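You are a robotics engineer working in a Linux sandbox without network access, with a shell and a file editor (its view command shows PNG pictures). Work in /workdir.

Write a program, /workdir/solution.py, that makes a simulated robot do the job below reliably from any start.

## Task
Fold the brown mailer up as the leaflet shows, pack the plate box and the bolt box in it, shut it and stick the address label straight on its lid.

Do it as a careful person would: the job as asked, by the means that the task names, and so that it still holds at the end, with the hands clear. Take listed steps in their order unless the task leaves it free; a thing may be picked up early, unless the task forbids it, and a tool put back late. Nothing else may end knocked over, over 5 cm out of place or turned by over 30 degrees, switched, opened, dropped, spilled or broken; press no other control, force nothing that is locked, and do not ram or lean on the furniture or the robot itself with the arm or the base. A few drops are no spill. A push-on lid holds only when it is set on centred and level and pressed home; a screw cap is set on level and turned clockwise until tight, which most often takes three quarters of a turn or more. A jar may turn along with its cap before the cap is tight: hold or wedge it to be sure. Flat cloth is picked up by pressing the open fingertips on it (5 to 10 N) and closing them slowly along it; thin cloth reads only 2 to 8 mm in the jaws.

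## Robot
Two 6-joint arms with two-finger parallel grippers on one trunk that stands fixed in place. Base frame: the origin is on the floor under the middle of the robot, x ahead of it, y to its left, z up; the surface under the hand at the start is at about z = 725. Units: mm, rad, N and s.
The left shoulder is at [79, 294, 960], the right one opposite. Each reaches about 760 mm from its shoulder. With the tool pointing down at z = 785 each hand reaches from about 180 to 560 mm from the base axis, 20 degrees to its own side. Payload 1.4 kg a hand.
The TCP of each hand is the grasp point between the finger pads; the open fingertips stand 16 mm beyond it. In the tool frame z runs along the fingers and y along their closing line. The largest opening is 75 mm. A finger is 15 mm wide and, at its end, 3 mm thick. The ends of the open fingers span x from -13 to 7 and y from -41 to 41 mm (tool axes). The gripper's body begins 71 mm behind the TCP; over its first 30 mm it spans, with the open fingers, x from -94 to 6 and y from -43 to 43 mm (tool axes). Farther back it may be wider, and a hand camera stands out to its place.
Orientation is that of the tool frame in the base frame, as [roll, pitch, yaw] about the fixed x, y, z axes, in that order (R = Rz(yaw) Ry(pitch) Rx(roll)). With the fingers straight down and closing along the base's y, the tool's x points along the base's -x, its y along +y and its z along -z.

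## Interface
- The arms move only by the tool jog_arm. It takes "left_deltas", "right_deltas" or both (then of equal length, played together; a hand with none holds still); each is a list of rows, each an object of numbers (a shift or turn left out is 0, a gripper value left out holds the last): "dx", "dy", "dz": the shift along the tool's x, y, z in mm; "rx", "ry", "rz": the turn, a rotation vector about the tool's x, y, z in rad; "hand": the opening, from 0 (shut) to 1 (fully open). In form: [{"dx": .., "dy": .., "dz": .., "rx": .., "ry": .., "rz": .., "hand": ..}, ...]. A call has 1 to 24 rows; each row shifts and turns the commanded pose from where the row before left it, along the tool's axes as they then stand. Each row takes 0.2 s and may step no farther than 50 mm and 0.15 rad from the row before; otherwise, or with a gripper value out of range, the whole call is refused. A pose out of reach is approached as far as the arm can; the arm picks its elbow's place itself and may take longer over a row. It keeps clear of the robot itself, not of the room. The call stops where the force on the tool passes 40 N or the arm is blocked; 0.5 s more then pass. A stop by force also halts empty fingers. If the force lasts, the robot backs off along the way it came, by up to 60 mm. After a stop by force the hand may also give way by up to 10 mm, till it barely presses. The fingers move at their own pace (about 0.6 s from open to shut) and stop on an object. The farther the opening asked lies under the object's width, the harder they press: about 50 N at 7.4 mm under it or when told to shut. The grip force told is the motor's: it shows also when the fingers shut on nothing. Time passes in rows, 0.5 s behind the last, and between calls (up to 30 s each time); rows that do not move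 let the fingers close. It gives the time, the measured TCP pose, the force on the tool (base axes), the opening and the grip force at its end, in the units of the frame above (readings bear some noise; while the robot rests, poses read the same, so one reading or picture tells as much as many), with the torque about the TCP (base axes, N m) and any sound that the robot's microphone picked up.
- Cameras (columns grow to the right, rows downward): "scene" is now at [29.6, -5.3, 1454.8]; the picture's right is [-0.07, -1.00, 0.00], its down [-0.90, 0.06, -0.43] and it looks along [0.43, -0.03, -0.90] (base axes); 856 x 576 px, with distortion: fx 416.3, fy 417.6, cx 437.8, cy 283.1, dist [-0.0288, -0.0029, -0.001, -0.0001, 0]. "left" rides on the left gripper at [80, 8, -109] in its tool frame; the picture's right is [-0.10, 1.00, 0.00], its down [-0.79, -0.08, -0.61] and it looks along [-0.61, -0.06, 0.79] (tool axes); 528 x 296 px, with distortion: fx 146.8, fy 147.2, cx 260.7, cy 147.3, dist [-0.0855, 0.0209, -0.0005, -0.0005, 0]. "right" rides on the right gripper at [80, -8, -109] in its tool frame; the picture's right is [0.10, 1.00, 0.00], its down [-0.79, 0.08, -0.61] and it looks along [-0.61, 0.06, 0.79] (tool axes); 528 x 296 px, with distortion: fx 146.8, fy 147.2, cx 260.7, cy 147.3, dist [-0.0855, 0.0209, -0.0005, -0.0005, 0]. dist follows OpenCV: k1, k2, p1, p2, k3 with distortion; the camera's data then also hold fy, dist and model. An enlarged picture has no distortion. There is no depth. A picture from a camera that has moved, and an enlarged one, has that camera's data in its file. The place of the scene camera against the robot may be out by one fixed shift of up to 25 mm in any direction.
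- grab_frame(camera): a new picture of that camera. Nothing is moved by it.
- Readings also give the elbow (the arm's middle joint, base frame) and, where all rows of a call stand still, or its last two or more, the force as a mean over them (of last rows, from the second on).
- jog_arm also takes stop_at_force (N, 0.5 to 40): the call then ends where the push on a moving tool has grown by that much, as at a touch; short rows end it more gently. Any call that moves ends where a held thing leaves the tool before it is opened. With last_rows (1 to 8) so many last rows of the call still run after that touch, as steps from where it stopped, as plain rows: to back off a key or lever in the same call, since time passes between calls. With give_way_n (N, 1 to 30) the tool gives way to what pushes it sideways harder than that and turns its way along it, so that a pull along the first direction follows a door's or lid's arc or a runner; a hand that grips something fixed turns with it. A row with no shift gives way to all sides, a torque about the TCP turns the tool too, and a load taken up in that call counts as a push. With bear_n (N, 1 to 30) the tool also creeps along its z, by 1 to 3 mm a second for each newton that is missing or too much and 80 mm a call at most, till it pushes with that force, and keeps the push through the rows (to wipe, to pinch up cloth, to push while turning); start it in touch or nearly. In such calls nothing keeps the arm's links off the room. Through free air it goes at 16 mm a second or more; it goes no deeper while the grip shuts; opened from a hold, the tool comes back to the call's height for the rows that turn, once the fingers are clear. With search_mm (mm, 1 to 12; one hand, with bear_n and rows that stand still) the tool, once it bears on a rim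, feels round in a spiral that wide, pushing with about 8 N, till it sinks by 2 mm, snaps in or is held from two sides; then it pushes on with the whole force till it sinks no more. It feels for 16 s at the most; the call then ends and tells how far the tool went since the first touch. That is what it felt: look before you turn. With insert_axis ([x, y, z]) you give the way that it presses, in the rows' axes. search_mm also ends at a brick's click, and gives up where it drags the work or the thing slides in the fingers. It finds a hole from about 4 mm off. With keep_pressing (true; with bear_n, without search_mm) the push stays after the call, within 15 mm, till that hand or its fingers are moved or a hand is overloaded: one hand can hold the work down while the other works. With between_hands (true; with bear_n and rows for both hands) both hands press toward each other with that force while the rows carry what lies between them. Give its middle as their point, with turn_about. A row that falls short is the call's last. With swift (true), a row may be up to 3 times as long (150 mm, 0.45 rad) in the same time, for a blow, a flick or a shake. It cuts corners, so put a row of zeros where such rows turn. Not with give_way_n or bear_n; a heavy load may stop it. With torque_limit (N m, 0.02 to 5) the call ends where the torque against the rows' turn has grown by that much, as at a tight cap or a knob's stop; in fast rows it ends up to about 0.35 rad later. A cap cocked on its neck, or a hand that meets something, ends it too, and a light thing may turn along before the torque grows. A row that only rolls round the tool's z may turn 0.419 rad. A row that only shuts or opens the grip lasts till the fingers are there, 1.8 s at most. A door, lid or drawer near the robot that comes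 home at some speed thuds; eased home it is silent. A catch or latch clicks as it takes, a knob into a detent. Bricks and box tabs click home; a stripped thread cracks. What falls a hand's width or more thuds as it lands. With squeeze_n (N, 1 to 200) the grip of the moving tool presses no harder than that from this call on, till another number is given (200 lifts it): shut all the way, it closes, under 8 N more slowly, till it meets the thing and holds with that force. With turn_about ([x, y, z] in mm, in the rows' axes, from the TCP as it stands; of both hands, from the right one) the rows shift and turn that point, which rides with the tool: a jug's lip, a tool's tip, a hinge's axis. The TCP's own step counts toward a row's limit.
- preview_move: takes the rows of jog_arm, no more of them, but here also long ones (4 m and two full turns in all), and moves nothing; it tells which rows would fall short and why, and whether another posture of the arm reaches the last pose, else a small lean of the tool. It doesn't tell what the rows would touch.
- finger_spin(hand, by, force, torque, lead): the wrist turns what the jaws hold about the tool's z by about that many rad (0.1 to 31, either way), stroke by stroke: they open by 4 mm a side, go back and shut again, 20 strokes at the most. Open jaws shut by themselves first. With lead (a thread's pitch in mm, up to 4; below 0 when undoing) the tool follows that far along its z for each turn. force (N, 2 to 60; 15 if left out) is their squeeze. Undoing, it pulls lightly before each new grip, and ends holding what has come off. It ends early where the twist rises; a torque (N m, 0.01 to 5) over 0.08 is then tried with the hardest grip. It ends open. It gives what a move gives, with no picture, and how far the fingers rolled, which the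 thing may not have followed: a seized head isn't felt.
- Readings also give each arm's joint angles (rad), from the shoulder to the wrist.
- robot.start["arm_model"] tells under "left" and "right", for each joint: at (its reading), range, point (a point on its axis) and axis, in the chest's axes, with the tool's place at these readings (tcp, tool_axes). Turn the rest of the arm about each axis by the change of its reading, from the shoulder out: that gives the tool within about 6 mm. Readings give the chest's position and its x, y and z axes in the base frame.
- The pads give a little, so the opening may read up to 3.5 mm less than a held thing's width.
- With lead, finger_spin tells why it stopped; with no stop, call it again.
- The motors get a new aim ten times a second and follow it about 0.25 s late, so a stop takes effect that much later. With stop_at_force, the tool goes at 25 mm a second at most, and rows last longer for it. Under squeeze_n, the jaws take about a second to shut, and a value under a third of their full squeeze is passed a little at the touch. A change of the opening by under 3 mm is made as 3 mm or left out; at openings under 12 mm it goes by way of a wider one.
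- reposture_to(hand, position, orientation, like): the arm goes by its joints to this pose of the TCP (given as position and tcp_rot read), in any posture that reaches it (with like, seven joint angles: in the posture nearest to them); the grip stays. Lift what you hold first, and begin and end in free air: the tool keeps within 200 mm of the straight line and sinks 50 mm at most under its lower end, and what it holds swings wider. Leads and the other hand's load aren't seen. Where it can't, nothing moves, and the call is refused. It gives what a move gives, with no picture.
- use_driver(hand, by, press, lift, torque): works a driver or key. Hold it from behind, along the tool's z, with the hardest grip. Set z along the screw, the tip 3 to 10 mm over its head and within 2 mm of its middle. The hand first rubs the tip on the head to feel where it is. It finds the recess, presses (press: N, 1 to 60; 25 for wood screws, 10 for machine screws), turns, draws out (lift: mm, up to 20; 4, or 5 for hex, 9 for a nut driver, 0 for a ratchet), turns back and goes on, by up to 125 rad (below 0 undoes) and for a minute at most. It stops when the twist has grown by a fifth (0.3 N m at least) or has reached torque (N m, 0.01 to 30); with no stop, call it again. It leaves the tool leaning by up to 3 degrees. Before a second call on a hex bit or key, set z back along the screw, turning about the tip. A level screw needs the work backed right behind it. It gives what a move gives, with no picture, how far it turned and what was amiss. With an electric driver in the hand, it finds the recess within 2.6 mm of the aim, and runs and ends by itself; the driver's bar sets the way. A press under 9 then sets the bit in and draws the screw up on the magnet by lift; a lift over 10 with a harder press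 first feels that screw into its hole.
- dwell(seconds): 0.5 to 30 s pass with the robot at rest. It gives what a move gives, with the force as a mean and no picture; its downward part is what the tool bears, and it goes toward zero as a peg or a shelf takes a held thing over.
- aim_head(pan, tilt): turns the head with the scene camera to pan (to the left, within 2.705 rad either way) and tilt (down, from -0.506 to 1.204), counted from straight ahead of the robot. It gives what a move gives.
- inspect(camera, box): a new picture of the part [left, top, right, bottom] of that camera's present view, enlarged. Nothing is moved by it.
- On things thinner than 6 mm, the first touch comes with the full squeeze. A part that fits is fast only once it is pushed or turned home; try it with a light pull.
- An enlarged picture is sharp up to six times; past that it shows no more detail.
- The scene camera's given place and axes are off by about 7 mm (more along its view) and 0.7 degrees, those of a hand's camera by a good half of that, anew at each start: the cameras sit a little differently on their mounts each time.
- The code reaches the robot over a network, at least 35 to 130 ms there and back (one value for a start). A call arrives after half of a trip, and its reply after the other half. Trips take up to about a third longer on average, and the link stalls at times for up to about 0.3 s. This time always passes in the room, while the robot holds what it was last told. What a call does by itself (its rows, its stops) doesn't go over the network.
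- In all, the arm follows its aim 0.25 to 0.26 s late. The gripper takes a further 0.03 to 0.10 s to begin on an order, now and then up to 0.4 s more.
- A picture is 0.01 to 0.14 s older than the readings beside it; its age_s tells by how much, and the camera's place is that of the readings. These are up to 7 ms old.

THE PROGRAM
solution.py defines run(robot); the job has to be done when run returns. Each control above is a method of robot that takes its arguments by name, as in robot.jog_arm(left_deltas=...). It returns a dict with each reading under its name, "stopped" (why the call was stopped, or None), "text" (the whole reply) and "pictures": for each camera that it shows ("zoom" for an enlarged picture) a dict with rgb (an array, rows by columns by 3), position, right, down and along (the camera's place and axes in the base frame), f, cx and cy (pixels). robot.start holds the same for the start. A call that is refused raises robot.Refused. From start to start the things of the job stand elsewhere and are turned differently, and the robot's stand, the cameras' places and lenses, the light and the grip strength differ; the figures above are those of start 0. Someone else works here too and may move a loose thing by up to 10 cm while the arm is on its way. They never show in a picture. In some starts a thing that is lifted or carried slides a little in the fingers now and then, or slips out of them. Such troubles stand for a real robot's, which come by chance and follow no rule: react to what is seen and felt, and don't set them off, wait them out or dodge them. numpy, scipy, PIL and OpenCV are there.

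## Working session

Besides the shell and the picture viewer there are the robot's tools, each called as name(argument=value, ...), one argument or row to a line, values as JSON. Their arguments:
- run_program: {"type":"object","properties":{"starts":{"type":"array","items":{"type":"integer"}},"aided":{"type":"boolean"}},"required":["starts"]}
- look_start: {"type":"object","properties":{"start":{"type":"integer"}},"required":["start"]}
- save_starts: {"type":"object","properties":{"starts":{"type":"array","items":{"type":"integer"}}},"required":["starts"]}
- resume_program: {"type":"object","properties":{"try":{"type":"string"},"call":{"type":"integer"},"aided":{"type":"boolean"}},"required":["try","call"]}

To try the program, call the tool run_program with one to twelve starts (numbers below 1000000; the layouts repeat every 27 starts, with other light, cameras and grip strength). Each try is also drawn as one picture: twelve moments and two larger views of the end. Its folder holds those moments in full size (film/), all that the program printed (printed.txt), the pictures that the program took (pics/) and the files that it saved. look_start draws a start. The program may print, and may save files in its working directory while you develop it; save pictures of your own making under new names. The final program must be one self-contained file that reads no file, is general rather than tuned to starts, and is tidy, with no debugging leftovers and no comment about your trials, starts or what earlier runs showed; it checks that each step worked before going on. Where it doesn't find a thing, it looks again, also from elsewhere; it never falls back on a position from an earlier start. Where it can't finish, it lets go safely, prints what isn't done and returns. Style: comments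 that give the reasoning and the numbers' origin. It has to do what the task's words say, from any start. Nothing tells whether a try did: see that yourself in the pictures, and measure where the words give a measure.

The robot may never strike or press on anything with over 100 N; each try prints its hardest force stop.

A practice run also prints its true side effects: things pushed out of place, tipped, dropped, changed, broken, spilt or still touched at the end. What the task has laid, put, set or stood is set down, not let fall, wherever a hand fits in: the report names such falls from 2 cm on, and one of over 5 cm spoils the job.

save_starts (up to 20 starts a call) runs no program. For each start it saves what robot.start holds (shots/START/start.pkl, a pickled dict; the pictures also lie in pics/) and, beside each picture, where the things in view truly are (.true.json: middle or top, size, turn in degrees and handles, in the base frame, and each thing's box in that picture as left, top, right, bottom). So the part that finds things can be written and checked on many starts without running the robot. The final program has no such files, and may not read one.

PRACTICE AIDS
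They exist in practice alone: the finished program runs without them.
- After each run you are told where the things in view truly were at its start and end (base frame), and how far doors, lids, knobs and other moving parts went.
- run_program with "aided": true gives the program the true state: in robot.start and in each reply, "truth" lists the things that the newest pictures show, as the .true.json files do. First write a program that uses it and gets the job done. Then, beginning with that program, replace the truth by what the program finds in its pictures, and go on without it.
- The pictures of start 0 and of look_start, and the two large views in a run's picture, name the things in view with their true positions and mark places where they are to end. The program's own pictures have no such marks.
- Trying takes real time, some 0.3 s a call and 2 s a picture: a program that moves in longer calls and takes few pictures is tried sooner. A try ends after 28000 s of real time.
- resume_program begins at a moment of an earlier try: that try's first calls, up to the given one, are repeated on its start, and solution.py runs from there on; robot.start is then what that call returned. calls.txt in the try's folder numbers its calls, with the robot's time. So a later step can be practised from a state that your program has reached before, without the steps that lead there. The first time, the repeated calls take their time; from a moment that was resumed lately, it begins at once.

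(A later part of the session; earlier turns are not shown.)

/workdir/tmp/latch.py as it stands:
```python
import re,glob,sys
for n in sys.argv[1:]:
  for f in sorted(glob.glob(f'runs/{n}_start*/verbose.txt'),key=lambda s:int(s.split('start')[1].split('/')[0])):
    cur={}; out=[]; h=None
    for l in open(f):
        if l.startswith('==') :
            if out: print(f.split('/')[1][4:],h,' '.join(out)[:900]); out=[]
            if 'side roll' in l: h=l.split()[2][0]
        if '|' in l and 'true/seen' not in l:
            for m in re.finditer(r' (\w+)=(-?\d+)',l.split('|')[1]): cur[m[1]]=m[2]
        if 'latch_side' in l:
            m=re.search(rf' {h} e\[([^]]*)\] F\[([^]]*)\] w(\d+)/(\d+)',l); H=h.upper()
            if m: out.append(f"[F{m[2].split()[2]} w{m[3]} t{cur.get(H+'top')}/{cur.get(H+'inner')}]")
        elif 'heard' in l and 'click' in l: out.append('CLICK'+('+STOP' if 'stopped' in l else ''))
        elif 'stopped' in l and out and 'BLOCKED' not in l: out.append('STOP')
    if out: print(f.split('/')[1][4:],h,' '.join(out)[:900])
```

```bash
cd /workdir; cat src/o_fold.py
```

```text
    def track(self, hand, aims, stride=2, slack=np.inf, **options):
        """Plays pushes a few at a time, each time making up for how far the soft arm has fallen short.
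        That is done along the push only: friction ties the finger to the card in the other ways."""
        bias = 0.0
        for k in range(0, len(aims), stride):
            part = aims[k:k + stride]
            self.play(hand, [a.moved(bias * unit(a.force), force=a.force) for a in part], **options)
            miss = part[-1].point - self.mailer.local(self.rig.tip(hand, part[-1].at))
            way = unit(part[-1].force)
            bias = np.clip(bias + 0.7 * miss @ way * (not self.dry), -20, 20)
            self.trace(f"miss {miss} bias {bias:.0f}", hand)
            if np.linalg.norm(miss - min(miss @ way, 0) * way) > slack:
                raise Blocked("the finger is held back")

    def pry(self, move, roll, shift):
        """Rolls the hand by `roll` degrees, standing `shift` mm farther out. Tells whether the flap then
        presses on the finger."""
        rig, hand, stand, inner, wide = self.rig, move.hand, move.stand.moved(shift * move.hinge.flat), move.inner, move.wide
        axis, push = self.mailer.R @ np.cross(move.hinge.flat, move.hinge.raised), -20 * UP
        # The squeeze draws the inner fingertip towards the crease, so the arm pulls against that.
        pull = push - move.pull * self.mailer.R @ move.hinge.flat
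        rolled = lambda angle, opening, force: Aim(pivot.point, turn(axis * np.radians(angle)) @ pivot.R, opening, force, inner(max(opening, move.length + 2)))
        self.play(hand, [stand.moved(8 * UP)], step=8)
        miss = (stand.point - self.mailer.local(rig.tip(hand, stand.at))) * (1 - UP)
        both = Aim(stand.tcp + move.R @ inner(0) + miss, move.R, wide, at=inner(0))
        self.play(hand, [both.moved(3 * UP), both, both.moved(0, force=-10 * UP)], step=8)
        for _ in range(2):
            rig.go({hand: rig.here(hand, inner(0.8 * wide)).moved(0, force=push)}, step=8)
        # The inner fingertip slides at about 14 N. The jaws are told an opening at which they press so
        # hard with that tip still inside the crease; left to shut, they would draw it onto the flap.
        rig.go({hand: [rig.aims[hand].moved(0, move.length + move.spare + more, pull) for more in (3.5, 3.5, 0, 0)]}, squeeze_n=200)
        pivot = rig.here(hand, inner(move.length + 2))
        rig.go({hand: [rolled(a, move.length + (move.spare if a < 20 else -2.6), pull) for a in np.linspace(0, roll, 8)]}, swing=0.05)
        risen = rig.squeeze(hand) > 1.5
        rig.go({hand: [rolled(roll, wide, push)] * 2 + [rolled(a, wide, push / 2) for a in np.linspace(roll, 1, 4)]}, swing=0.1)
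        self.let_go(hand, 14)
        return risen or self.dry

    def start_flap(self, name, moves, nips):
        """Pries the named flap in one of the given ways, while the other hand holds the base. The first
        hold on the edge is only as deep as the card is thick, so a stiff flap is raised a little first, in
        up to `nips` goes; then the finger can take it from lower down. Tells whether it stays up."""
        move = moves[self.arrange(*[move.work for move in moves])]
        self.hold(OTHER[move.hand], BASE, lambda x, y: abs(x + 40 * SIDE[move.hand]) + abs(y), move.work[move.hand],
                  [{name: angle} for angle in (12, 30, 55)], force=18)
        self.travel(move.hand, move.stand.moved(25 * UP).placed(self.mailer))
        shifts = itertools.islice(itertools.cycle((-1, -4, 2, -2, 0)), self.tried.count(name), None)
        self.tried += [name, (name, move.hand)]
        any(self.pry(move, 26, next(shifts)) for _ in range(nips))
        self.pry(move, 44, -1 if nips else next(shifts))
        self.let_go(move.hand)
        self.let_go(OTHER[move.hand])
        self.angles[name] = 18
        self.park()
        self.review(sweep(name, 0, 40))
        return self.raised(name)

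    def raised(self, name):
        """A pried flap springs back to 16 degrees or more; the look can take a flat one for up to 11."""
        return name in self.tried and self.bent(name) > 12

    def fold_front(self):
        if self.bent("front") < 25:
            pries = [Pry(hand, crease("front", {}, x=SIDE[hand] * 45), 62, vec(-SIDE[hand], 0, 0), 35, True) for hand in HANDS]
            # A pry that has failed twice is left to the other hand, if that has room for it.
            fresh = [pry for pry in pries if self.tried.count(("front", pry.hand)) < 2]
            if not self.start_flap("front", fresh if len(fresh) == 1 and self.best_place(fresh[0].work)[1] > 5 else pries, 6):
                return
        moves = [FrontFold(hand, self.bent("front")) for hand in HANDS]
        move = moves[self.arrange(*[move.work for move in moves])]
        hand = move.hand
        self.travel(hand, move.entry[0].placed(self.mailer))
        self.hold(OTHER[hand], BASE, lambda x, y: abs(x + SIDE[hand] * 30) + 2 * y, move.work[hand], move.shapes, force=22)
        self.play(hand, move.entry, step=10)
        self.track(hand, move.arc, step=10)
        self.rig.wait(8)
        self.trace("over", hand)
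        self.play(hand, move.out, step=15)
        self.angles["front"] = 81
        self.let_go(OTHER[hand])

    def fold_back(self):
        ready = lambda move: not move.flat or self.bent(f"{move.hand} wing") > 25

        def score(move):
            pry = np.inf if ready(move) else max(self.best_place(pry.work)[0] for pry in move.pries)
            return min(pry, self.best_place(move.work)[0]) - 6 * self.tried.count(move.hand)
        move = max((BackFold(hand, self.angles) for hand in HANDS), key=score)
        hand, grip = move.hand, move.grip
        self.tried.append(hand)
        if not ready(move) and not self.start_flap(f"{hand} wing", move.pries, 1):
            return
        self.arrange(move.work)
        self.travel(hand, move.entry[0].placed(self.mailer))
        self.hold(OTHER[hand], BASE, lambda x, y: abs(x) - 2 * y, move.first[::2], [{"back": a} for a in (70, 86)])
        self.play(hand, move.entry, step=10)
        self.play(hand, move.pinch[:-1], step=10)
        self.play(hand, move.pinch[-1:] * 3, squeeze_n=12)
        self.trace("pinched", hand)
        self.track(hand, move.first, step=12)
        self.trace("up", hand)
        # The lid would come down on a hand that stands on the base, so that hand moves to the side flap.
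        self.play(hand, [grip(a) for a in (74, 64, 54, 44)], step=20)
        self.let_go(OTHER[hand], 70)
        self.angles["back"] = 44
        self.hold(OTHER[hand], FLAPS[OTHER[hand]], lambda x, y: abs(x), move.second[::2], [{"back": a} for a in (90, 110, 125, move.over)])
        self.track(hand, move.second, step=12)
        self.rig.wait(8)
        self.trace("over", hand)
        self.play(hand, [grip(a) for a in np.linspace(move.over, 82, 7)], step=20)
        self.play(hand, [grip(82).moved(0, 30)] * 2, squeeze_n=200)
        self.play(hand, [grip(82).moved(-60 * grip(82).R[:, 2], 30)], step=15)
        self.angles.update({"back": 81, f"{hand} wing": 5})
        self.let_go(OTHER[hand])

    def pusher(self, hand, stations):
        """Aims for a shut fingertip at each station (point, push, the card's shape there; mailer frame).
        Of all chains of attitudes, it takes the one that keeps best clear of card, things and joint limits."""
        rig, R = self.rig, self.mailer.R @ ATTITUDES
        other, costs = rig.balls(OTHER[hand]), []
        for k, (point, push, shape) in enumerate(stations):
            tree = cKDTree(np.vstack([self.mailer(card_points(shape)), *self.things.values()]))
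            # Neither edge of the triangular finger may pass through the card.
            edges = np.vstack([R @ edge for edge in (vec(0, 0, -1), unit(vec(-1, 0, -1)))])
            crossed = Card(self.mailer, shape).cast(self.mailer(point), edges).min(1).reshape(2, -1).min(0) < 100
            cost = 2e4 * crossed
            # The first station must also be open to a hand that comes in along its fingers.
            for back in (0,) if k else (0, 25, 55):
                tcp = self.mailer(point) - np.einsum("nij,nj->ni", R, leading(ATTITUDES, push)) - back * R[..., 2]
                margin = rig.margin(hand, tcp, R)
                cost += (40 * np.maximum(0.35 - margin, 0)) ** 2 + 2e5 * np.maximum(0.08 - margin, 0)
                good = cost < cost.min() + 2e4
                centres, radii = balls = arm_balls(rig.arms[hand], tcp[good], R[good], 0)
                free = np.minimum(tree.query(centres, distance_upper_bound=70)[0], centres[..., 2] - self.table) - radii
                # The farther a part is from the fingertip, the less sure its place.
                need = np.minimum(0.35 * (np.linalg.norm(centres - self.mailer(point), axis=-1) - 10), 25)
                cost[good] += (np.maximum(need - free, 0) ** 2 * 8 / (np.maximum(need, 0) + 3)).max(1) + np.maximum(45 - gap(balls, other), 0) ** 2
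            costs.append(cost)
        chain, total = cheapest_chain(costs, SWING_COST)
        self.note(f"pusher cost {total:.0f}", *[f"{np.degrees(np.arctan2(*R[1::-1, 2])):.0f}/{np.degrees(np.arccos(-R[2, 2])):.0f}/{np.degrees(np.arctan2(*R[1::-1, 0])):.0f}" for R in ATTITUDES[chain]])
        return [Aim(point, R, 0, push, leading(R, push)) for (point, push, _), R in zip(stations, ATTITUDES[chain])]

    def push_flap(self, hand, name, over, rest, spot, force, seconds=5):
        """Pushes the standing flap `name` to the angle `over` by a finger on `spot` (panel, x, y), keeps it
        there till the crease has set, and backs out. It should spring back to `rest`."""
        if self.locked:
            self.hold_wall(OTHER[hand])
        elif not self.holding:
            self.hold(OTHER[hand], FLAPS[OTHER[hand]], lambda x, y: abs(x), force=18)
        start = self.angles.get(name, 0)
        way = np.sign(over - start)

        def station(angle, behind, force):
            shape = {**self.angles, name: angle}
            point, normal = outside(shape, *spot, behind if way > 0 else -behind - CARD)
            return point, way * force * normal, shape
        angles = np.linspace(start + 5 * way, over, int(abs(over - start) / 14) + 2)
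        first, *arc = self.pusher(hand, [station(start, 18, 1e-3)] + [station(a, 0, force) for a in angles])
        clear = first.moved(-55 * first.R[:, 2])
        self.approach(hand, clear)
        self.play(hand, [first], step=15)
        self.track(hand, arc, 3, step=12)
        self.rig.wait(seconds)
        self.play(hand, [a.moved(0) for a in arc[::-1]] + [first, clear], step=25)
        self.angles[name] = rest
        self.trace("done", hand)

    def fold_ear(self, hand, wall):
        name = f"{hand} {wall} ear"
        self.push_flap(hand, name, 158, 90, (name, SIDE[hand] * 149, 86 if wall == "back" else -86), 1.0)

    def right_wall(self, hand, wall):
        spot = (f"{hand} wing", SIDE[hand] * 128, 195) if wall == "back" else ("front", SIDE[hand] * 70, -108)
        self.push_flap(hand, wall, 96, 79, spot, 1.0 if wall == "back" else 3.0, 1)

    def flatten_wing(self, hand):
        name = f"{hand} wing"
        self.push_flap(hand, name, -15, 0, (name, SIDE[hand] * 135, 195), 1.2, 4)

    def roll_side(self, hand):
        move = SideRoll(hand, self.bent(f"{hand} outer"), self.bent(f"{hand} top", f"{hand} inner"))
        rig, root = self.rig, move.root
        self.arrange(together(move.work, self.handle() or move.stand))
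        self.travel(hand, move.entry[0].placed(self.mailer))
        if self.locked:
            self.hold_wall(OTHER[hand])
        else:
            self.hold(OTHER[hand], BASE, lambda x, y: abs(x + 50 * SIDE[hand]) + abs(y), move.work[hand], [move.shape(90, 90)], force=18)
        self.look()
        self.play(hand, move.entry, step=10)
        # On its right way the finger keeps within 10 mm of its aims.
        self.track(hand, move.lift, 4, slack=18, step=12)
        self.trace("lifted", hand)
        self.track(hand, move.bend, slack=18, step=10)
        # The inner wall passes the ears only while the outer one stands within 84 to 91 degrees.
        for shift in np.outer((0, 3, -3, 6, -6), root.flat):
            bias = np.zeros(3)
            for aim in move.close[:-3]:
                for _ in range(3):
                    self.play(hand, [aim.moved(bias + shift, force=aim.force)], step=6)
                    miss = aim.point + shift - self.mailer.local(rig.tip(hand, fingertip(aim.R, root.flat, rig.opening(hand))))
                    bias = np.clip(bias + 0.8 * miss * (1, 0, 0.6) * (not self.dry), (-15, 0, -5), (15, 0, 8))
                    if abs(miss[0]) < 1.6 and miss[2] > -4:
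                        break
                if miss[2] < -8:
                    self.trace(f"jam {miss}", hand)
                    break
            else:
                break
        self.play(hand, [a.moved(bias * (1, 0, 0) + shift, force=a.force) for a in move.close[-3:]], step=6)
        return move

    def latch_side(self, move, latched):
        """Rolling the hand about its palm works as a cam, and brings the tabs over their slots."""
        rig, hand = self.rig, move.hand
        x, y = self.mailer.local(rig.tip(hand, PALM))[0], move.palm[1]

        def press(roll, force, squeeze, opening=0):
            """The hand sinks as the wall gives, so the force is fed forward from where it has got to.
            In calls of over three rows the robot takes a hand that presses and does not move for blocked."""
            palm = np.clip(self.mailer.local(rig.tip(hand, PALM)), (x, y - 9, 0), (x, y + 5, np.inf))
            aim = Aim(palm, move.attitude(roll), opening, -force * UP, PALM).placed(self.mailer)
            if rig.margin(hand, *rig.arms[hand].command(aim)) > 0.02 or roll < 10:
                rig.go({hand: [aim] * 2}, step=8, swing=0.04, batch=3, squeeze_n=squeeze)
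            return palm[2] - self.mailer.local(rig.tip(hand, PALM))[2]
        press(0, 8, 35, 13)
        for force, squeeze in ((22, 24), (23, 32), (25, 24), (25, 32), (27, 32)):
            for part in (0.5, 0.8, 1, 1, 1, 1):
                if latched() or press(7, part * force, 9) < 2.5 and part == 1:
                    break
            # Outer wall, ears and inner wall read 9 mm or more.
            if rig.opening(hand) < 7.5 and not latched() and not self.dry:
                raise Blocked("the side wall is not between the fingers")
            for roll in (3, 9, 14, 19, 23, 27):
                if not latched():
                    press(roll, force, squeeze)
        self.trace(f"latch {roll} {force} clicks {rig.clicks}", hand)
        rig.clicks += self.dry
        if not latched():
            raise Blocked("the tabs do not click")
        # The tabs click as they enter, and a straight press drives them home. The load comes off
        # before the jaws open, or the hand would drop onto the wall.
        last, wide = rig.aims[hand], max(rig.opening(hand) + 4, 22)
        rig.go({hand: [last.moved(0, force=-4 * UP)] + [last.moved(0, wide, -4 * UP)] * 2}, step=12, batch=3)
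        for force in (6, 16, 24):
            press(3, force, 200, 22)
        # The hand stays on the finished wall, to hold the box and to move it.
        self.release()
        press(3, 14, 200, 4)
        press(8, 14, 200, 4)
        self.holding = hand

    def close_side(self, hand):
        """The tabs' click is the proof of a locked wall; its folds hide each other from the camera."""
        clicks = self.rig.clicks

        def latched():
            if self.rig.clicks > clicks:
                self.locked.add(hand)
                self.angles.update(locked_shape([hand]))
            return hand in self.locked
        try:
            self.latch_side(self.roll_side(hand), latched)
        finally:
            latched()

    def release(self):
        """Takes the hand that holds the mailer off it."""
        rig, hand = self.rig, self.holding
        if not hand:
            return
        aim = rig.aims[hand]
        if np.array_equal(aim.at, PALM):
            # The fingers reach deep down both faces of the wall, so they leave it in their own plane.
            rig.go({hand: aim.moved(0, force=-4 * UP)}, step=12, batch=3)
            here = rig.here(hand, PALM).moved(0, 44)
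            up = unit(UP - here.R[:, 1] * here.R[2, 1])
            rig.go({hand: [here.moved(0, force=-4 * UP)] * 3 + [here, here.moved(25 * up)]}, step=8)
        elif rig.opening(hand) < 20:
            rig.go({hand: [aim.moved(0)] + [aim.moved(0, 26)] * 2}, step=8)
        self.let_go(hand, 70)
        self.travel(hand, self.home(hand))
```

```bash
cd /workdir; python3 tmp/latch.py 128; grep -n -i "blocked" runs/128_start*/verbose.txt | cut -c1-260 | head -70
```

```text
start2 l [F8 w20 t40/114] [F9 w21 t44/114] [F9 w20 t50/114] [F13 w17 t53/120] [F25 w13 t59/120] [F26 w9 t59/120] [F26 w12 t63/116] [F27 w15 t67/113] [F27 w19 t70/110] [F26 w22 t73/108] [F26 w25 t76/104] [F16 w14 t76/104] [F19 w13 t78/102] CLICK [F25 w13 t78/102] [F6 w22 t78/100] [F9 w22 t78/100] [F19 w22 t81/100] [F25 w22 t93/87] [F21 w9 t93/87] [F16 w9 t93/87]
start6 l [F9 w18 t42/114] [F8 w18 t47/114] [F9 w17 t51/114] [F3 w12 t55/122] [F21 w12 t58/122] [F24 w12 t60/119] [F27 w9 t60/119] [F27 w11 t64/116] [F27 w14 t67/113] [F27 w17 t71/109] [F26 w21 t73/107] [F26 w24 t76/104] CLICK [F17 w13 t80/100] [F8 w22 t80/100] [F6 w22 t80/100] [F14 w22 t80/100] [F21 w22 t84/97] [F19 w9 t92/88] [F12 w9 t92/88]
start6 r [F8 w18 t96/64] [F8 w20 t94/67] [F15 w20 t94/67] [F18 w21 t94/67] [F19 w22 t94/67] [F20 w22 t92/69] [F21 w20 t88/75] [F22 w22 t88/75] [F22 w22 t78/89] CLICK [F21 w18 t80/100] [F2 w22 t80/100] [F4 w22 t82/97] [F14 w22 t87/93] [F23 w22 t92/87] [F17 w9 t94/87] [F13 w10 t94/87]
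start13 l [F10 w23 t32/111] [F10 w24 t37/111] [F11 w23 t40/113] [F12 w23 t44/113] [F13 w23 t46/113] [F12 w23 t49/113] [F9 w23 t51/115] [F19 w13 t51/124] STOP STOP STOP
start13 l [F6 w19 t44/115] [F5 w19 t50/115] [F6 w14 t55/121] [F9 w13 t58/121] [F29 w12 t61/118] STOP STOP STOP
start13 l [F5 w19 t45/115] [F5 w19 t51/115] [F5 w15 t55/121] [F15 w13 t59/121] STOP STOP [F25 w12 t69/111] STOP STOP STOP
start13 l [F5 w18 t48/115] [F5 w17 t54/115] [F6 w13 t58/120] [F15 w12 t60/120] [F27 w12 t63/117] [F30 w12 t63/117] STOP STOP STOP
start13 l [F5 w16 t49/116] [F6 w15 t54/119] [F6 w13 t59/119] [F15 w12 t61/119] [F27 w12 t63/117] STOP STOP STOP
start21 l [F11 w20 t36/118] [F10 w21 t41/118] [F10 w18 t44/122] [F11 w17 t52/122] [F25 w13 t57/122] [F28 w10 t57/122] [F27 w11 t61/119] [F26 w13 t64/116] [F27 w17 t67/113] [F26 w21 t70/110] [F26 w25 t73/107] [F17 w13 t71/109] [F18 w13 t71/109] [F23 w13 t71/109] [F28 w10 t71/109] STOP [F25 w10 t71/109] [F26 w12 t77/103] CLICK [F25 w16 t81/100] STOP [F3 w22 t81/100] [F6 w22 t81/100] [F14 w22 t81/100] [F18 w22 t81/100] [F14 w9 t91/90] [F11 w9 t91/90]
start21 r [F5 w14 t38/130] [F10 w14 t49/125] [F9 w13 t58/121] [F21 w12 t61/119] [F24 w12 t61/119] [F24 w10 t61/119] [F24 w13 t66/113] [F23 w17 t72/108] [F22 w20 t78/103] CLICK [F22 w24 t81/100] [F4 w29 t79/100] STOP [F8 w22 t79/102] [F14 w22 t79/102] [F22 w22 t81/99] [F16 w9 t93/88] [F13 w9 t93/88]
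start25 l [F8 w19 t42/114] [F8 w19 t47/114] [F9 w18 t52/117] [F12 w15 t55/121] [F25 w12 t60/120] STOP STOP
start25 l [F6 w18 t47/116] [F9 w17 t52/117] [F6 w13 t57/121] [F19 w12 t60/119] [F27 w12 t62/118] [F28 w10 t62/118] [F28 w10 t66/114] [F27 w14 t70/110] [F30 w18 t75/105] [F29 w21 t78/102] CLICK [F28 w25 t81/100] [F6 w29 t81/100] STOP [F10 w21 t81/100] [F16 w21 t81/100] [F24 w21 t81/100] [F18 w9 t87/94] [F15 w10 t87/94]
start25 r [F8 w19 t94/66] [F10 w21 t94/66] [F17 w21 t94/66] [F20 w22 t94/66] [F20 w22 t94/66] [F22 w21 t90/72] STOP [F21 w11 t79/102] CLICK [F21 w14 t79/102] [F2 w22 t81/99] [F2 w21 t81/99] [F15 w22 t90/90] [F23 w22 t92/88] [F16 w9 t92/88] [F12 w9 t92/88]
start35 l [F8 w18 t43/115] [F5 w18 t48/115] [F5 w16 t50/122] [F12 w14 t56/122] [F29 w12 t62/118] [F34 w12 t65/115] STOP [F26 w9 t65/115] [F28 w11 t68/112] [F31 w14 t73/107] [F32 w18 t78/103] CLICK [F31 w21 t81/100] [F5 w26 t81/100] STOP [F10 w21 t81/98] [F17 w21 t81/98] [F21 w21 t81/98] [F16 w9 t90/90] [F14 w10 t90/90]
start35 r [F8 w16 t96/65] [F9 w19 t93/68] [F15 w19 t93/68] [F19 w19 t93/68] [F20 w20 t93/68] [F20 w18 t93/68] [F21 w20 t93/68] [F20 w23 t93/70] [F21 w25 t91/70] [F21 w27 t91/71] [F21 w30 t91/71] [F8 w26 t88/76] [F17 w26 t88/76] [F21 w26 t88/76] [F24 w21 t83/84] STOP [F24 w10 t73/107] CLICK+STOP [F20 w12 t80/100] [F2 w23 t80/100] [F5 w22 t80/100] [F13 w22 t80/98] [F22 w22 t89/91] [F14 w9 t89/91] [F13 w9 t89/91]
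start36 l [F6 w18 t43/114] [F8 w18 t47/114] [F8 w17 t51/119] [F14 w14 t56/121] [F24 w12 t60/120] [F26 w10 t60/120] STOP [F25 w10 t62/118] STOP [F24 w10 t62/118] [F23 w13 t68/112] STOP [F22 w14 t70/110] [F22 w18 t75/105] [F10 w10 t75/105] [F16 w10 t75/105] [F22 w10 t75/105] [F20 w9 t74/107] [F23 w9 t75/105] STOP STOP [F21 w10 t75/105] STOP STOP STOP
start36 l [F7 w16 t49/115] [F6 w15 t55/118] [F10 w11 t61/118] [F22 w11 t65/115] [F24 w12 t67/113] [F26 w10 t67/113] STOP [F22 w10 t70/110] STOP STOP [F22 w14 t74/106] STOP STOP STOP
start36 l [F7 w16 t48/116] [F6 w14 t53/121] [F10 w12 t60/121] [F22 w12 t64/116] [F24 w9 t64/116] [F25 w11 t67/113] STOP STOP STOP
start36 l [F8 w16 t50/116] [F6 w13 t55/121] [F12 w12 t60/119] [F23 w11 t64/116] [F26 w10 t64/116] STOP [F23 w10 t66/114] STOP [F21 w13 t69/111] STOP [F22 w16 t72/108] STOP STOP STOP
start36 l [F9 w16 t50/116] [F4 w12 t57/121] [F13 w11 t61/119] [F24 w12 t65/115] [F26 w10 t65/115] STOP [F23 w11 t68/112] STOP STOP [F22 w13 t71/109] STOP [F23 w16 t75/105] CLICK+STOP STOP [F22 w20 t82/99] [F2 w24 t80/99] STOP [F8 w21 t80/99] [F17 w21 t80/99] [F24 w21 t90/91] [F17 w9 t93/88] STOP STOP STOP
start36 r [F8 w18 t98/64] [F8 w20 t95/66] [F15 w20 t93/68] [F18 w20 t93/68] [F20 w18 t87/76] [F20 w19 t87/76] [F21 w21 t87/76] [F20 w24 t87/78] [F21 w26 t85/78] [F21 w28 t85/80] [F6 w22 t81/86] [F15 w22 t81/86] [F20 w22 t81/86] [F21 w22 t81/86] [F24 w16 t73/99] [F25 w16 t73/99] STOP [F22 w11 t73/106] CLICK+STOP [F20 w11 t81/99] STOP [F2 w22 t81/99] [F5 w22 t81/97] [F12 w22 t84/97] [F21 w22 t90/90] [F12 w10 t90/90] [F12 w9 t90/90]
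start41 l [F9 w16 t42/121] [F7 w15 t47/121] [F8 w14 t52/121] [F7 w13 t57/121] [F19 w12 t60/120] [F26 w12 t62/120] STOP STOP STOP
start41 l [F4 w14 t50/120] [F6 w12 t56/120] [F9 w11 t60/120] [F10 w11 t60/120] [F12 w11 t60/120] [F16 w11 t60/119] [F22 w11 t61/119] [F22 w10 t61/119] [F23 w10 t61/117] [F24 w13 t66/114] [F22 w17 t70/110] [F24 w20 t73/108] [F26 w24 t76/104] [F20 w15 t78/102] [F17 w13 t78/102] [F21 w13 t78/102] [F27 w10 t78/102] CLICK [F26 w10 t80/101] [F8 w22 t80/101] [F7 w22 t80/101] [F14 w22 t80/101] [F22 w22 t80/101] [F19 w9 t91/90] [F14 w9 t91/90]
start41 r [F6 w13 t46/125] [F9 w11 t58/121] [F15 w11 t60/119] [F20 w13 t60/119] [F22 w12 t60/119] [F24 w12 t60/119] [F24 w9 t60/119] [F23 w11 t65/115] STOP [F21 w14 t68/112] STOP STOP [F21 w14 t66/114] STOP [F22 w18 t70/110] [F12 w10 t70/110] [F17 w10 t70/110] [F21 w10 t70/110] [F22 w9 t70/110] [F23 w10 t74/106] CLICK+STOP STOP STOP
start46 l [F8 w17 t44/116] [F8 w17 t50/116] [F7 w13 t56/122] [F19 w12 t60/119] [F27 w12 t63/117] STOP STOP STOP
start46 l [F2 w13 t55/120] [F9 w11 t60/120] [F16 w11 t60/120] [F24 w11 t62/118] [F28 w10 t62/118] [F28 w11 t64/116] [F28 w14 t68/112] [F30 w18 t70/110] [F28 w21 t74/107] [F29 w24 t76/104] STOP [F18 w14 t76/102] [F19 w13 t78/102] [F23 w13 t78/102] [F28 w10 t78/102] CLICK [F27 w10 t78/101] [F5 w22 t78/101] [F6 w22 t78/101] [F15 w22 t78/101] [F20 w22 t87/93] [F20 w9 t93/87] [F15 w10 t93/87]
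start46 r [F4 w13 t48/124] [F8 w11 t59/121] [F13 w11 t59/121] [F13 w11 t60/119] [F20 w11 t60/119] [F24 w10 t60/119] [F24 w11 t63/116] [F22 w14 t69/111] [F23 w19 t74/106] [F21 w22 t79/101] CLICK [F23 w25 t81/99] STOP STOP
start47 l [F8 w16 t38/124] [F7 w16 t46/123] [F9 w14 t53/123] [F10 w13 t57/121] [F25 w12 t60/121] [F27 w10 t60/119] [F26 w12 t64/116] [F27 w15 t67/113] [F26 w18 t70/110] [F27 w22 t73/108] [F27 w25 t76/104] [F18 w15 t76/104] [F19 w14 t76/104] [F23 w14 t76/104] [F27 w10 t76/104] [F27 w12 t79/101] CLICK+STOP [F24 w10 t82/99] [F4 w22 t82/99] [F5 w22 t82/99] [F14 w22 t82/99] [F18 w22 t82/99] [F13 w9 t90/90] [F12 w9 t90/90]
start47 r [F5 w14 t42/127] [F7 w14 t49/125] [F7 w14 t56/122] [F20 w12 t67/113] [F22 w12 t71/109] [F26 w10 t73/107] [F25 w11 t75/105] CLICK [F26 w14 t80/101] [F6 w22 t80/101] [F8 w22 t80/101] [F15 w22 t80/101] [F23 w22 t94/86] [F19 w9 t94/86] [F17 w9 t94/86]
start53 l [F6 w19 t42/119] [F6 w18 t44/121] [F6 w14 t52/121] [F11 w13 t57/121] [F27 w12 t62/118] [F28 w12 t64/116] [F32 w10 t64/116] [F31 w10 t66/114] [F32 w13 t70/110] [F32 w17 t75/105] [F31 w22 t79/101] CLICK [F34 w25 t81/99] [F12 w28 t81/99] STOP STOP [F7 w20 t81/99] [F17 w21 t81/99] [F21 w20 t85/95] [F17 w9 t93/88] [F12 w9 t93/88]
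start53 r [F6 w14 t40/128] [F9 w14 t48/125] [F11 w13 t58/121] [F23 w12 t60/121] [F24 w9 t60/121] STOP STOP STOP
start53 r [F5 w14 t60/116] [F12 w11 t67/113] [F20 w12 t67/113] [F25 w12 t67/113] [F25 w9 t67/113] STOP STOP STOP
start53 r [F6 w12 t61/117] [F12 w12 t65/115] [F19 w12 t65/115] [F24 w12 t65/115] [F25 w10 t65/115] STOP STOP [F22 w10 t67/113] STOP STOP STOP
start53 r [F6 w12 t64/113] [F12 w11 t69/111] [F19 w11 t72/108] [F22 w12 t77/104] [F23 w12 t78/102] [F24 w9 t78/102] CLICK+STOP STOP STOP
runs/128_start13/verbose.txt:838:1382s stopped in row 3 (left hand): the arm was blocked; the commanded pose is now the measured one
runs/128_start13/verbose.txt:840:1398s stopped in row 10 (left hand): the arm was blocked; the commanded pose is now the measured one
runs/128_start13/verbose.txt:842:1414s stopped in row 3 (left hand): the arm was blocked; the commanded pose is now the measured one
runs/128_start13/verbose.txt:844: BLOCKED the left side wall is not locked: stopped in row 3 (left hand): the arm was blocked; the commanded pose is now the measured one
runs/128_start13/verbose.txt:882:1497s stopped in row 2 (left hand): the arm was blocked; the commanded pose is now the measured one
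runs/128_start13/verbose.txt:884:1512s stopped in row 9 (left hand): the arm was blocked; the commanded pose is now the measured one
runs/128_start13/verbose.txt:886:1531s stopped in row 3 (left hand): the arm was blocked; the commanded pose is now the measured one
runs/128_start13/verbose.txt:888: BLOCKED the left side wall is not locked: stopped in row 3 (left hand): the arm was blocked; the commanded pose is now the measured one
runs/128_start13/verbose.txt:925:1614s stopped in row 3 (left hand): the arm was blocked; the commanded pose is now the measured one
runs/128_start13/verbose.txt:927:1629s stopped in row 10 (left hand): the arm was blocked; the commanded pose is now the measured one
runs/128_start13/verbose.txt:930:1652s stopped in row 3 (left hand): the arm was blocked; the commanded pose is now the measured one
runs/128_start13/verbose.txt:932:1668s stopped in row 10 (left hand): the arm was blocked; the commanded pose is now the measured one
runs/128_start13/verbose.txt:934:1686s stopped in row 3 (left hand): the arm was blocked; the commanded pose is now the measured one
runs/128_start13/verbose.txt:936: BLOCKED the left side wall is not locked: stopped in row 3 (left hand): the arm was blocked; the commanded pose is now the measured one
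runs/128_start13/verbose.txt:977:1787s stopped in row 10 (left hand): the arm was blocked; the commanded pose is now the measured one
runs/128_start13/verbose.txt:979:1803s stopped in row 3 (left hand): the arm was blocked; the commanded pose is now the measured one
runs/128_start13/verbose.txt:981: BLOCKED the left side wall is not locked: stopped in row 3 (left hand): the arm was blocked; the commanded pose is now the measured one
runs/128_start13/verbose.txt:1019:1887s stopped in row 3 (left hand): the arm was blocked; the commanded pose is now the measured one
runs/128_start13/verbose.txt:1021:1903s stopped in row 11 (left hand): the arm was blocked; the commanded pose is now the measured one
runs/128_start13/verbose.txt:1023:1920s stopped in row 3 (left hand): the arm was blocked; the commanded pose is now the measured one
runs/128_start13/verbose.txt:1025: BLOCKED the left side wall is not locked: stopped in row 3 (left hand): the arm was blocked; the commanded pose is now the measured one
runs/128_start2/verbose.txt:636: BLOCKED the right side wall is not locked: the finger is held back
runs/128_start2/verbose.txt:663: BLOCKED the right side wall is not locked: the finger is held back
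runs/128_start2/verbose.txt:690: BLOCKED the right side wall is not locked: the finger is held back
runs/128_start2/verbose.txt:719: BLOCKED the right side wall is not locked: the finger is held back
runs/128_start2/verbose.txt:746: BLOCKED the right side wall is not locked: the finger is held back
runs/128_start21/verbose.txt:479:911s stopped in row 3 (left hand): the arm was blocked; the commanded pose is now the measured one
runs/128_start21/verbose.txt:485:934s stopped in row 3 (left hand): the arm was blocked; the commanded pose is now the measured one
runs/128_start25/verbose.txt:461:850s stopped in row 3 (left hand): the arm was blocked; the commanded pose is now the measured one
runs/128_start25/verbose.txt:463:868s stopped in row 1 (left hand): the arm was blocked; the commanded pose is now the measured one
runs/128_start25/verbose.txt:465: BLOCKED the left side wall is not locked: stopped in row 1 (left hand): the arm was blocked; the commanded pose is now the measured one
runs/128_start25/verbose.txt:611:1156s stopped in row 3 (right hand): the arm was blocked; the commanded pose is now the measured one
runs/128_start35/verbose.txt:593:1088s stopped in row 3 (left hand): the arm was blocked; the commanded pose is now the measured one
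runs/128_start35/verbose.txt:698:1315s stopped in row 3 (right hand): the arm was blocked; the commanded pose is now the measured one
runs/128_start35/verbose.txt:701:1336s heard: click, click stopped in row 3 (right hand): the arm was blocked; the commanded pose is now the measured one
runs/128_start36/verbose.txt:815:1404s stopped in row 3 (left hand): the arm was blocked; the commanded pose is now the measured one
runs/128_start36/verbose.txt:818:1423s stopped in row 3 (left hand): the arm was blocked; the commanded pose is now the measured one
runs/128_start36/verbose.txt:822:1443s stopped in row 3 (left hand): the arm was blocked; the commanded pose is now the measured one
runs/128_start36/verbose.txt:831:1477s stopped in row 3 (left hand): the arm was blocked; the commanded pose is now the measured one
runs/128_start36/verbose.txt:833:1492s stopped in row 12 (left hand): the arm was blocked; the commanded pose is now the measured one
runs/128_start36/verbose.txt:836:1513s stopped in row 3 (left hand): the arm was blocked; the commanded pose is now the measured one
runs/128_start36/verbose.txt:838:1529s stopped in row 13 (left hand): the arm was blocked; the commanded pose is now the measured one
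runs/128_start36/verbose.txt:840:1545s stopped in row 3 (left hand): the arm was blocked; the commanded pose is now the measured one
runs/128_start36/verbose.txt:842: BLOCKED the left side wall is not locked: stopped in row 3 (left hand): the arm was blocked; the commanded pose is now the measured one
runs/128_start36/verbose.txt:903:1657s stopped in row 3 (left hand): the arm was blocked; the commanded pose is now the measured one
runs/128_start36/verbose.txt:906:1676s stopped in row 3 (left hand): the arm was blocked; the commanded pose is now the measured one
runs/128_start36/verbose.txt:908:1691s stopped in row 11 (left hand): the arm was blocked; the commanded pose is now the measured one
runs/128_start36/verbose.txt:911:1712s stopped in row 3 (left hand): the arm was blocked; the commanded pose is now the measured one
runs/128_start36/verbose.txt:913:1727s stopped in row 11 (left hand): the arm was blocked; the commanded pose is now the measured one
runs/128_start36/verbose.txt:915:1747s stopped in row 2 (left hand): the arm was blocked; the commanded pose is now the measured one
runs/128_start36/verbose.txt:917: BLOCKED the left side wall is not locked: stopped in row 2 (left hand): the arm was blocked; the commanded pose is now the measured one
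runs/128_start36/verbose.txt:959:1844s stopped in row 3 (left hand): the arm was blocked; the commanded pose is now the measured one
runs/128_start36/verbose.txt:961:1859s stopped in row 12 (left hand): the arm was blocked; the commanded pose is now the measured one
runs/128_start36/verbose.txt:963:1880s stopped in row 2 (left hand): the arm was blocked; the commanded pose is now the measured one
runs/128_start36/verbose.txt:965: BLOCKED the left side wall is not locked: stopped in row 2 (left hand): the arm was blocked; the commanded pose is now the measured one
runs/128_start36/verbose.txt:1004:1959s stopped in row 3 (left hand): the arm was blocked; the commanded pose is now the measured one
runs/128_start36/verbose.txt:1007:1978s stopped in row 3 (left hand): the arm was blocked; the commanded pose is now the measured one
runs/128_start36/verbose.txt:1010:1996s stopped in row 3 (left hand): the arm was blocked; the commanded pose is now the measured one
runs/128_start36/verbose.txt:1013:2015s stopped in row 3 (left hand): the arm was blocked; the commanded pose is now the measured one
runs/128_start36/verbose.txt:1015:2030s stopped in row 11 (left hand): the arm was blocked; the commanded pose is now the measured one
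runs/128_start36/verbose.txt:1017:2049s stopped in row 2 (left hand): the arm was blocked; the commanded pose is now the measured one
runs/128_start36/verbose.txt:1019: BLOCKED the left side wall is not locked: stopped in row 2 (left hand): the arm was blocked; the commanded pose is now the measured one
runs/128_start36/verbose.txt:1061:2146s stopped in row 3 (left hand): the arm was blocked; the commanded pose is now the measured one
runs/128_start36/verbose.txt:1064:2165s stopped in row 3 (left hand): the arm was blocked; the commanded pose is now the measured one
runs/128_start36/verbose.txt:1066:2180s stopped in row 12 (left hand): the arm was blocked; the commanded pose is now the measured one
runs/128_start36/verbose.txt:1069:2202s stopped in row 3 (left hand): the arm was blocked; the commanded pose is now the measured one
runs/128_start36/verbose.txt:1072:2221s heard: click, click stopped in row 3 (left hand): the arm was blocked; the commanded pose is now the measured one
runs/128_start36/verbose.txt:1074:2236s stopped in row 12 (left hand): the arm was blocked; the commanded pose is now the measured one
runs/128_start36/verbose.txt:1088:2299s stopped in row 3 (left hand): the arm was blocked; the commanded pose is now the measured one
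runs/128_start36/verbose.txt:1090:2313s stopped in row 9 (left hand): the arm was blocked; the commanded pose is now the measured one
```

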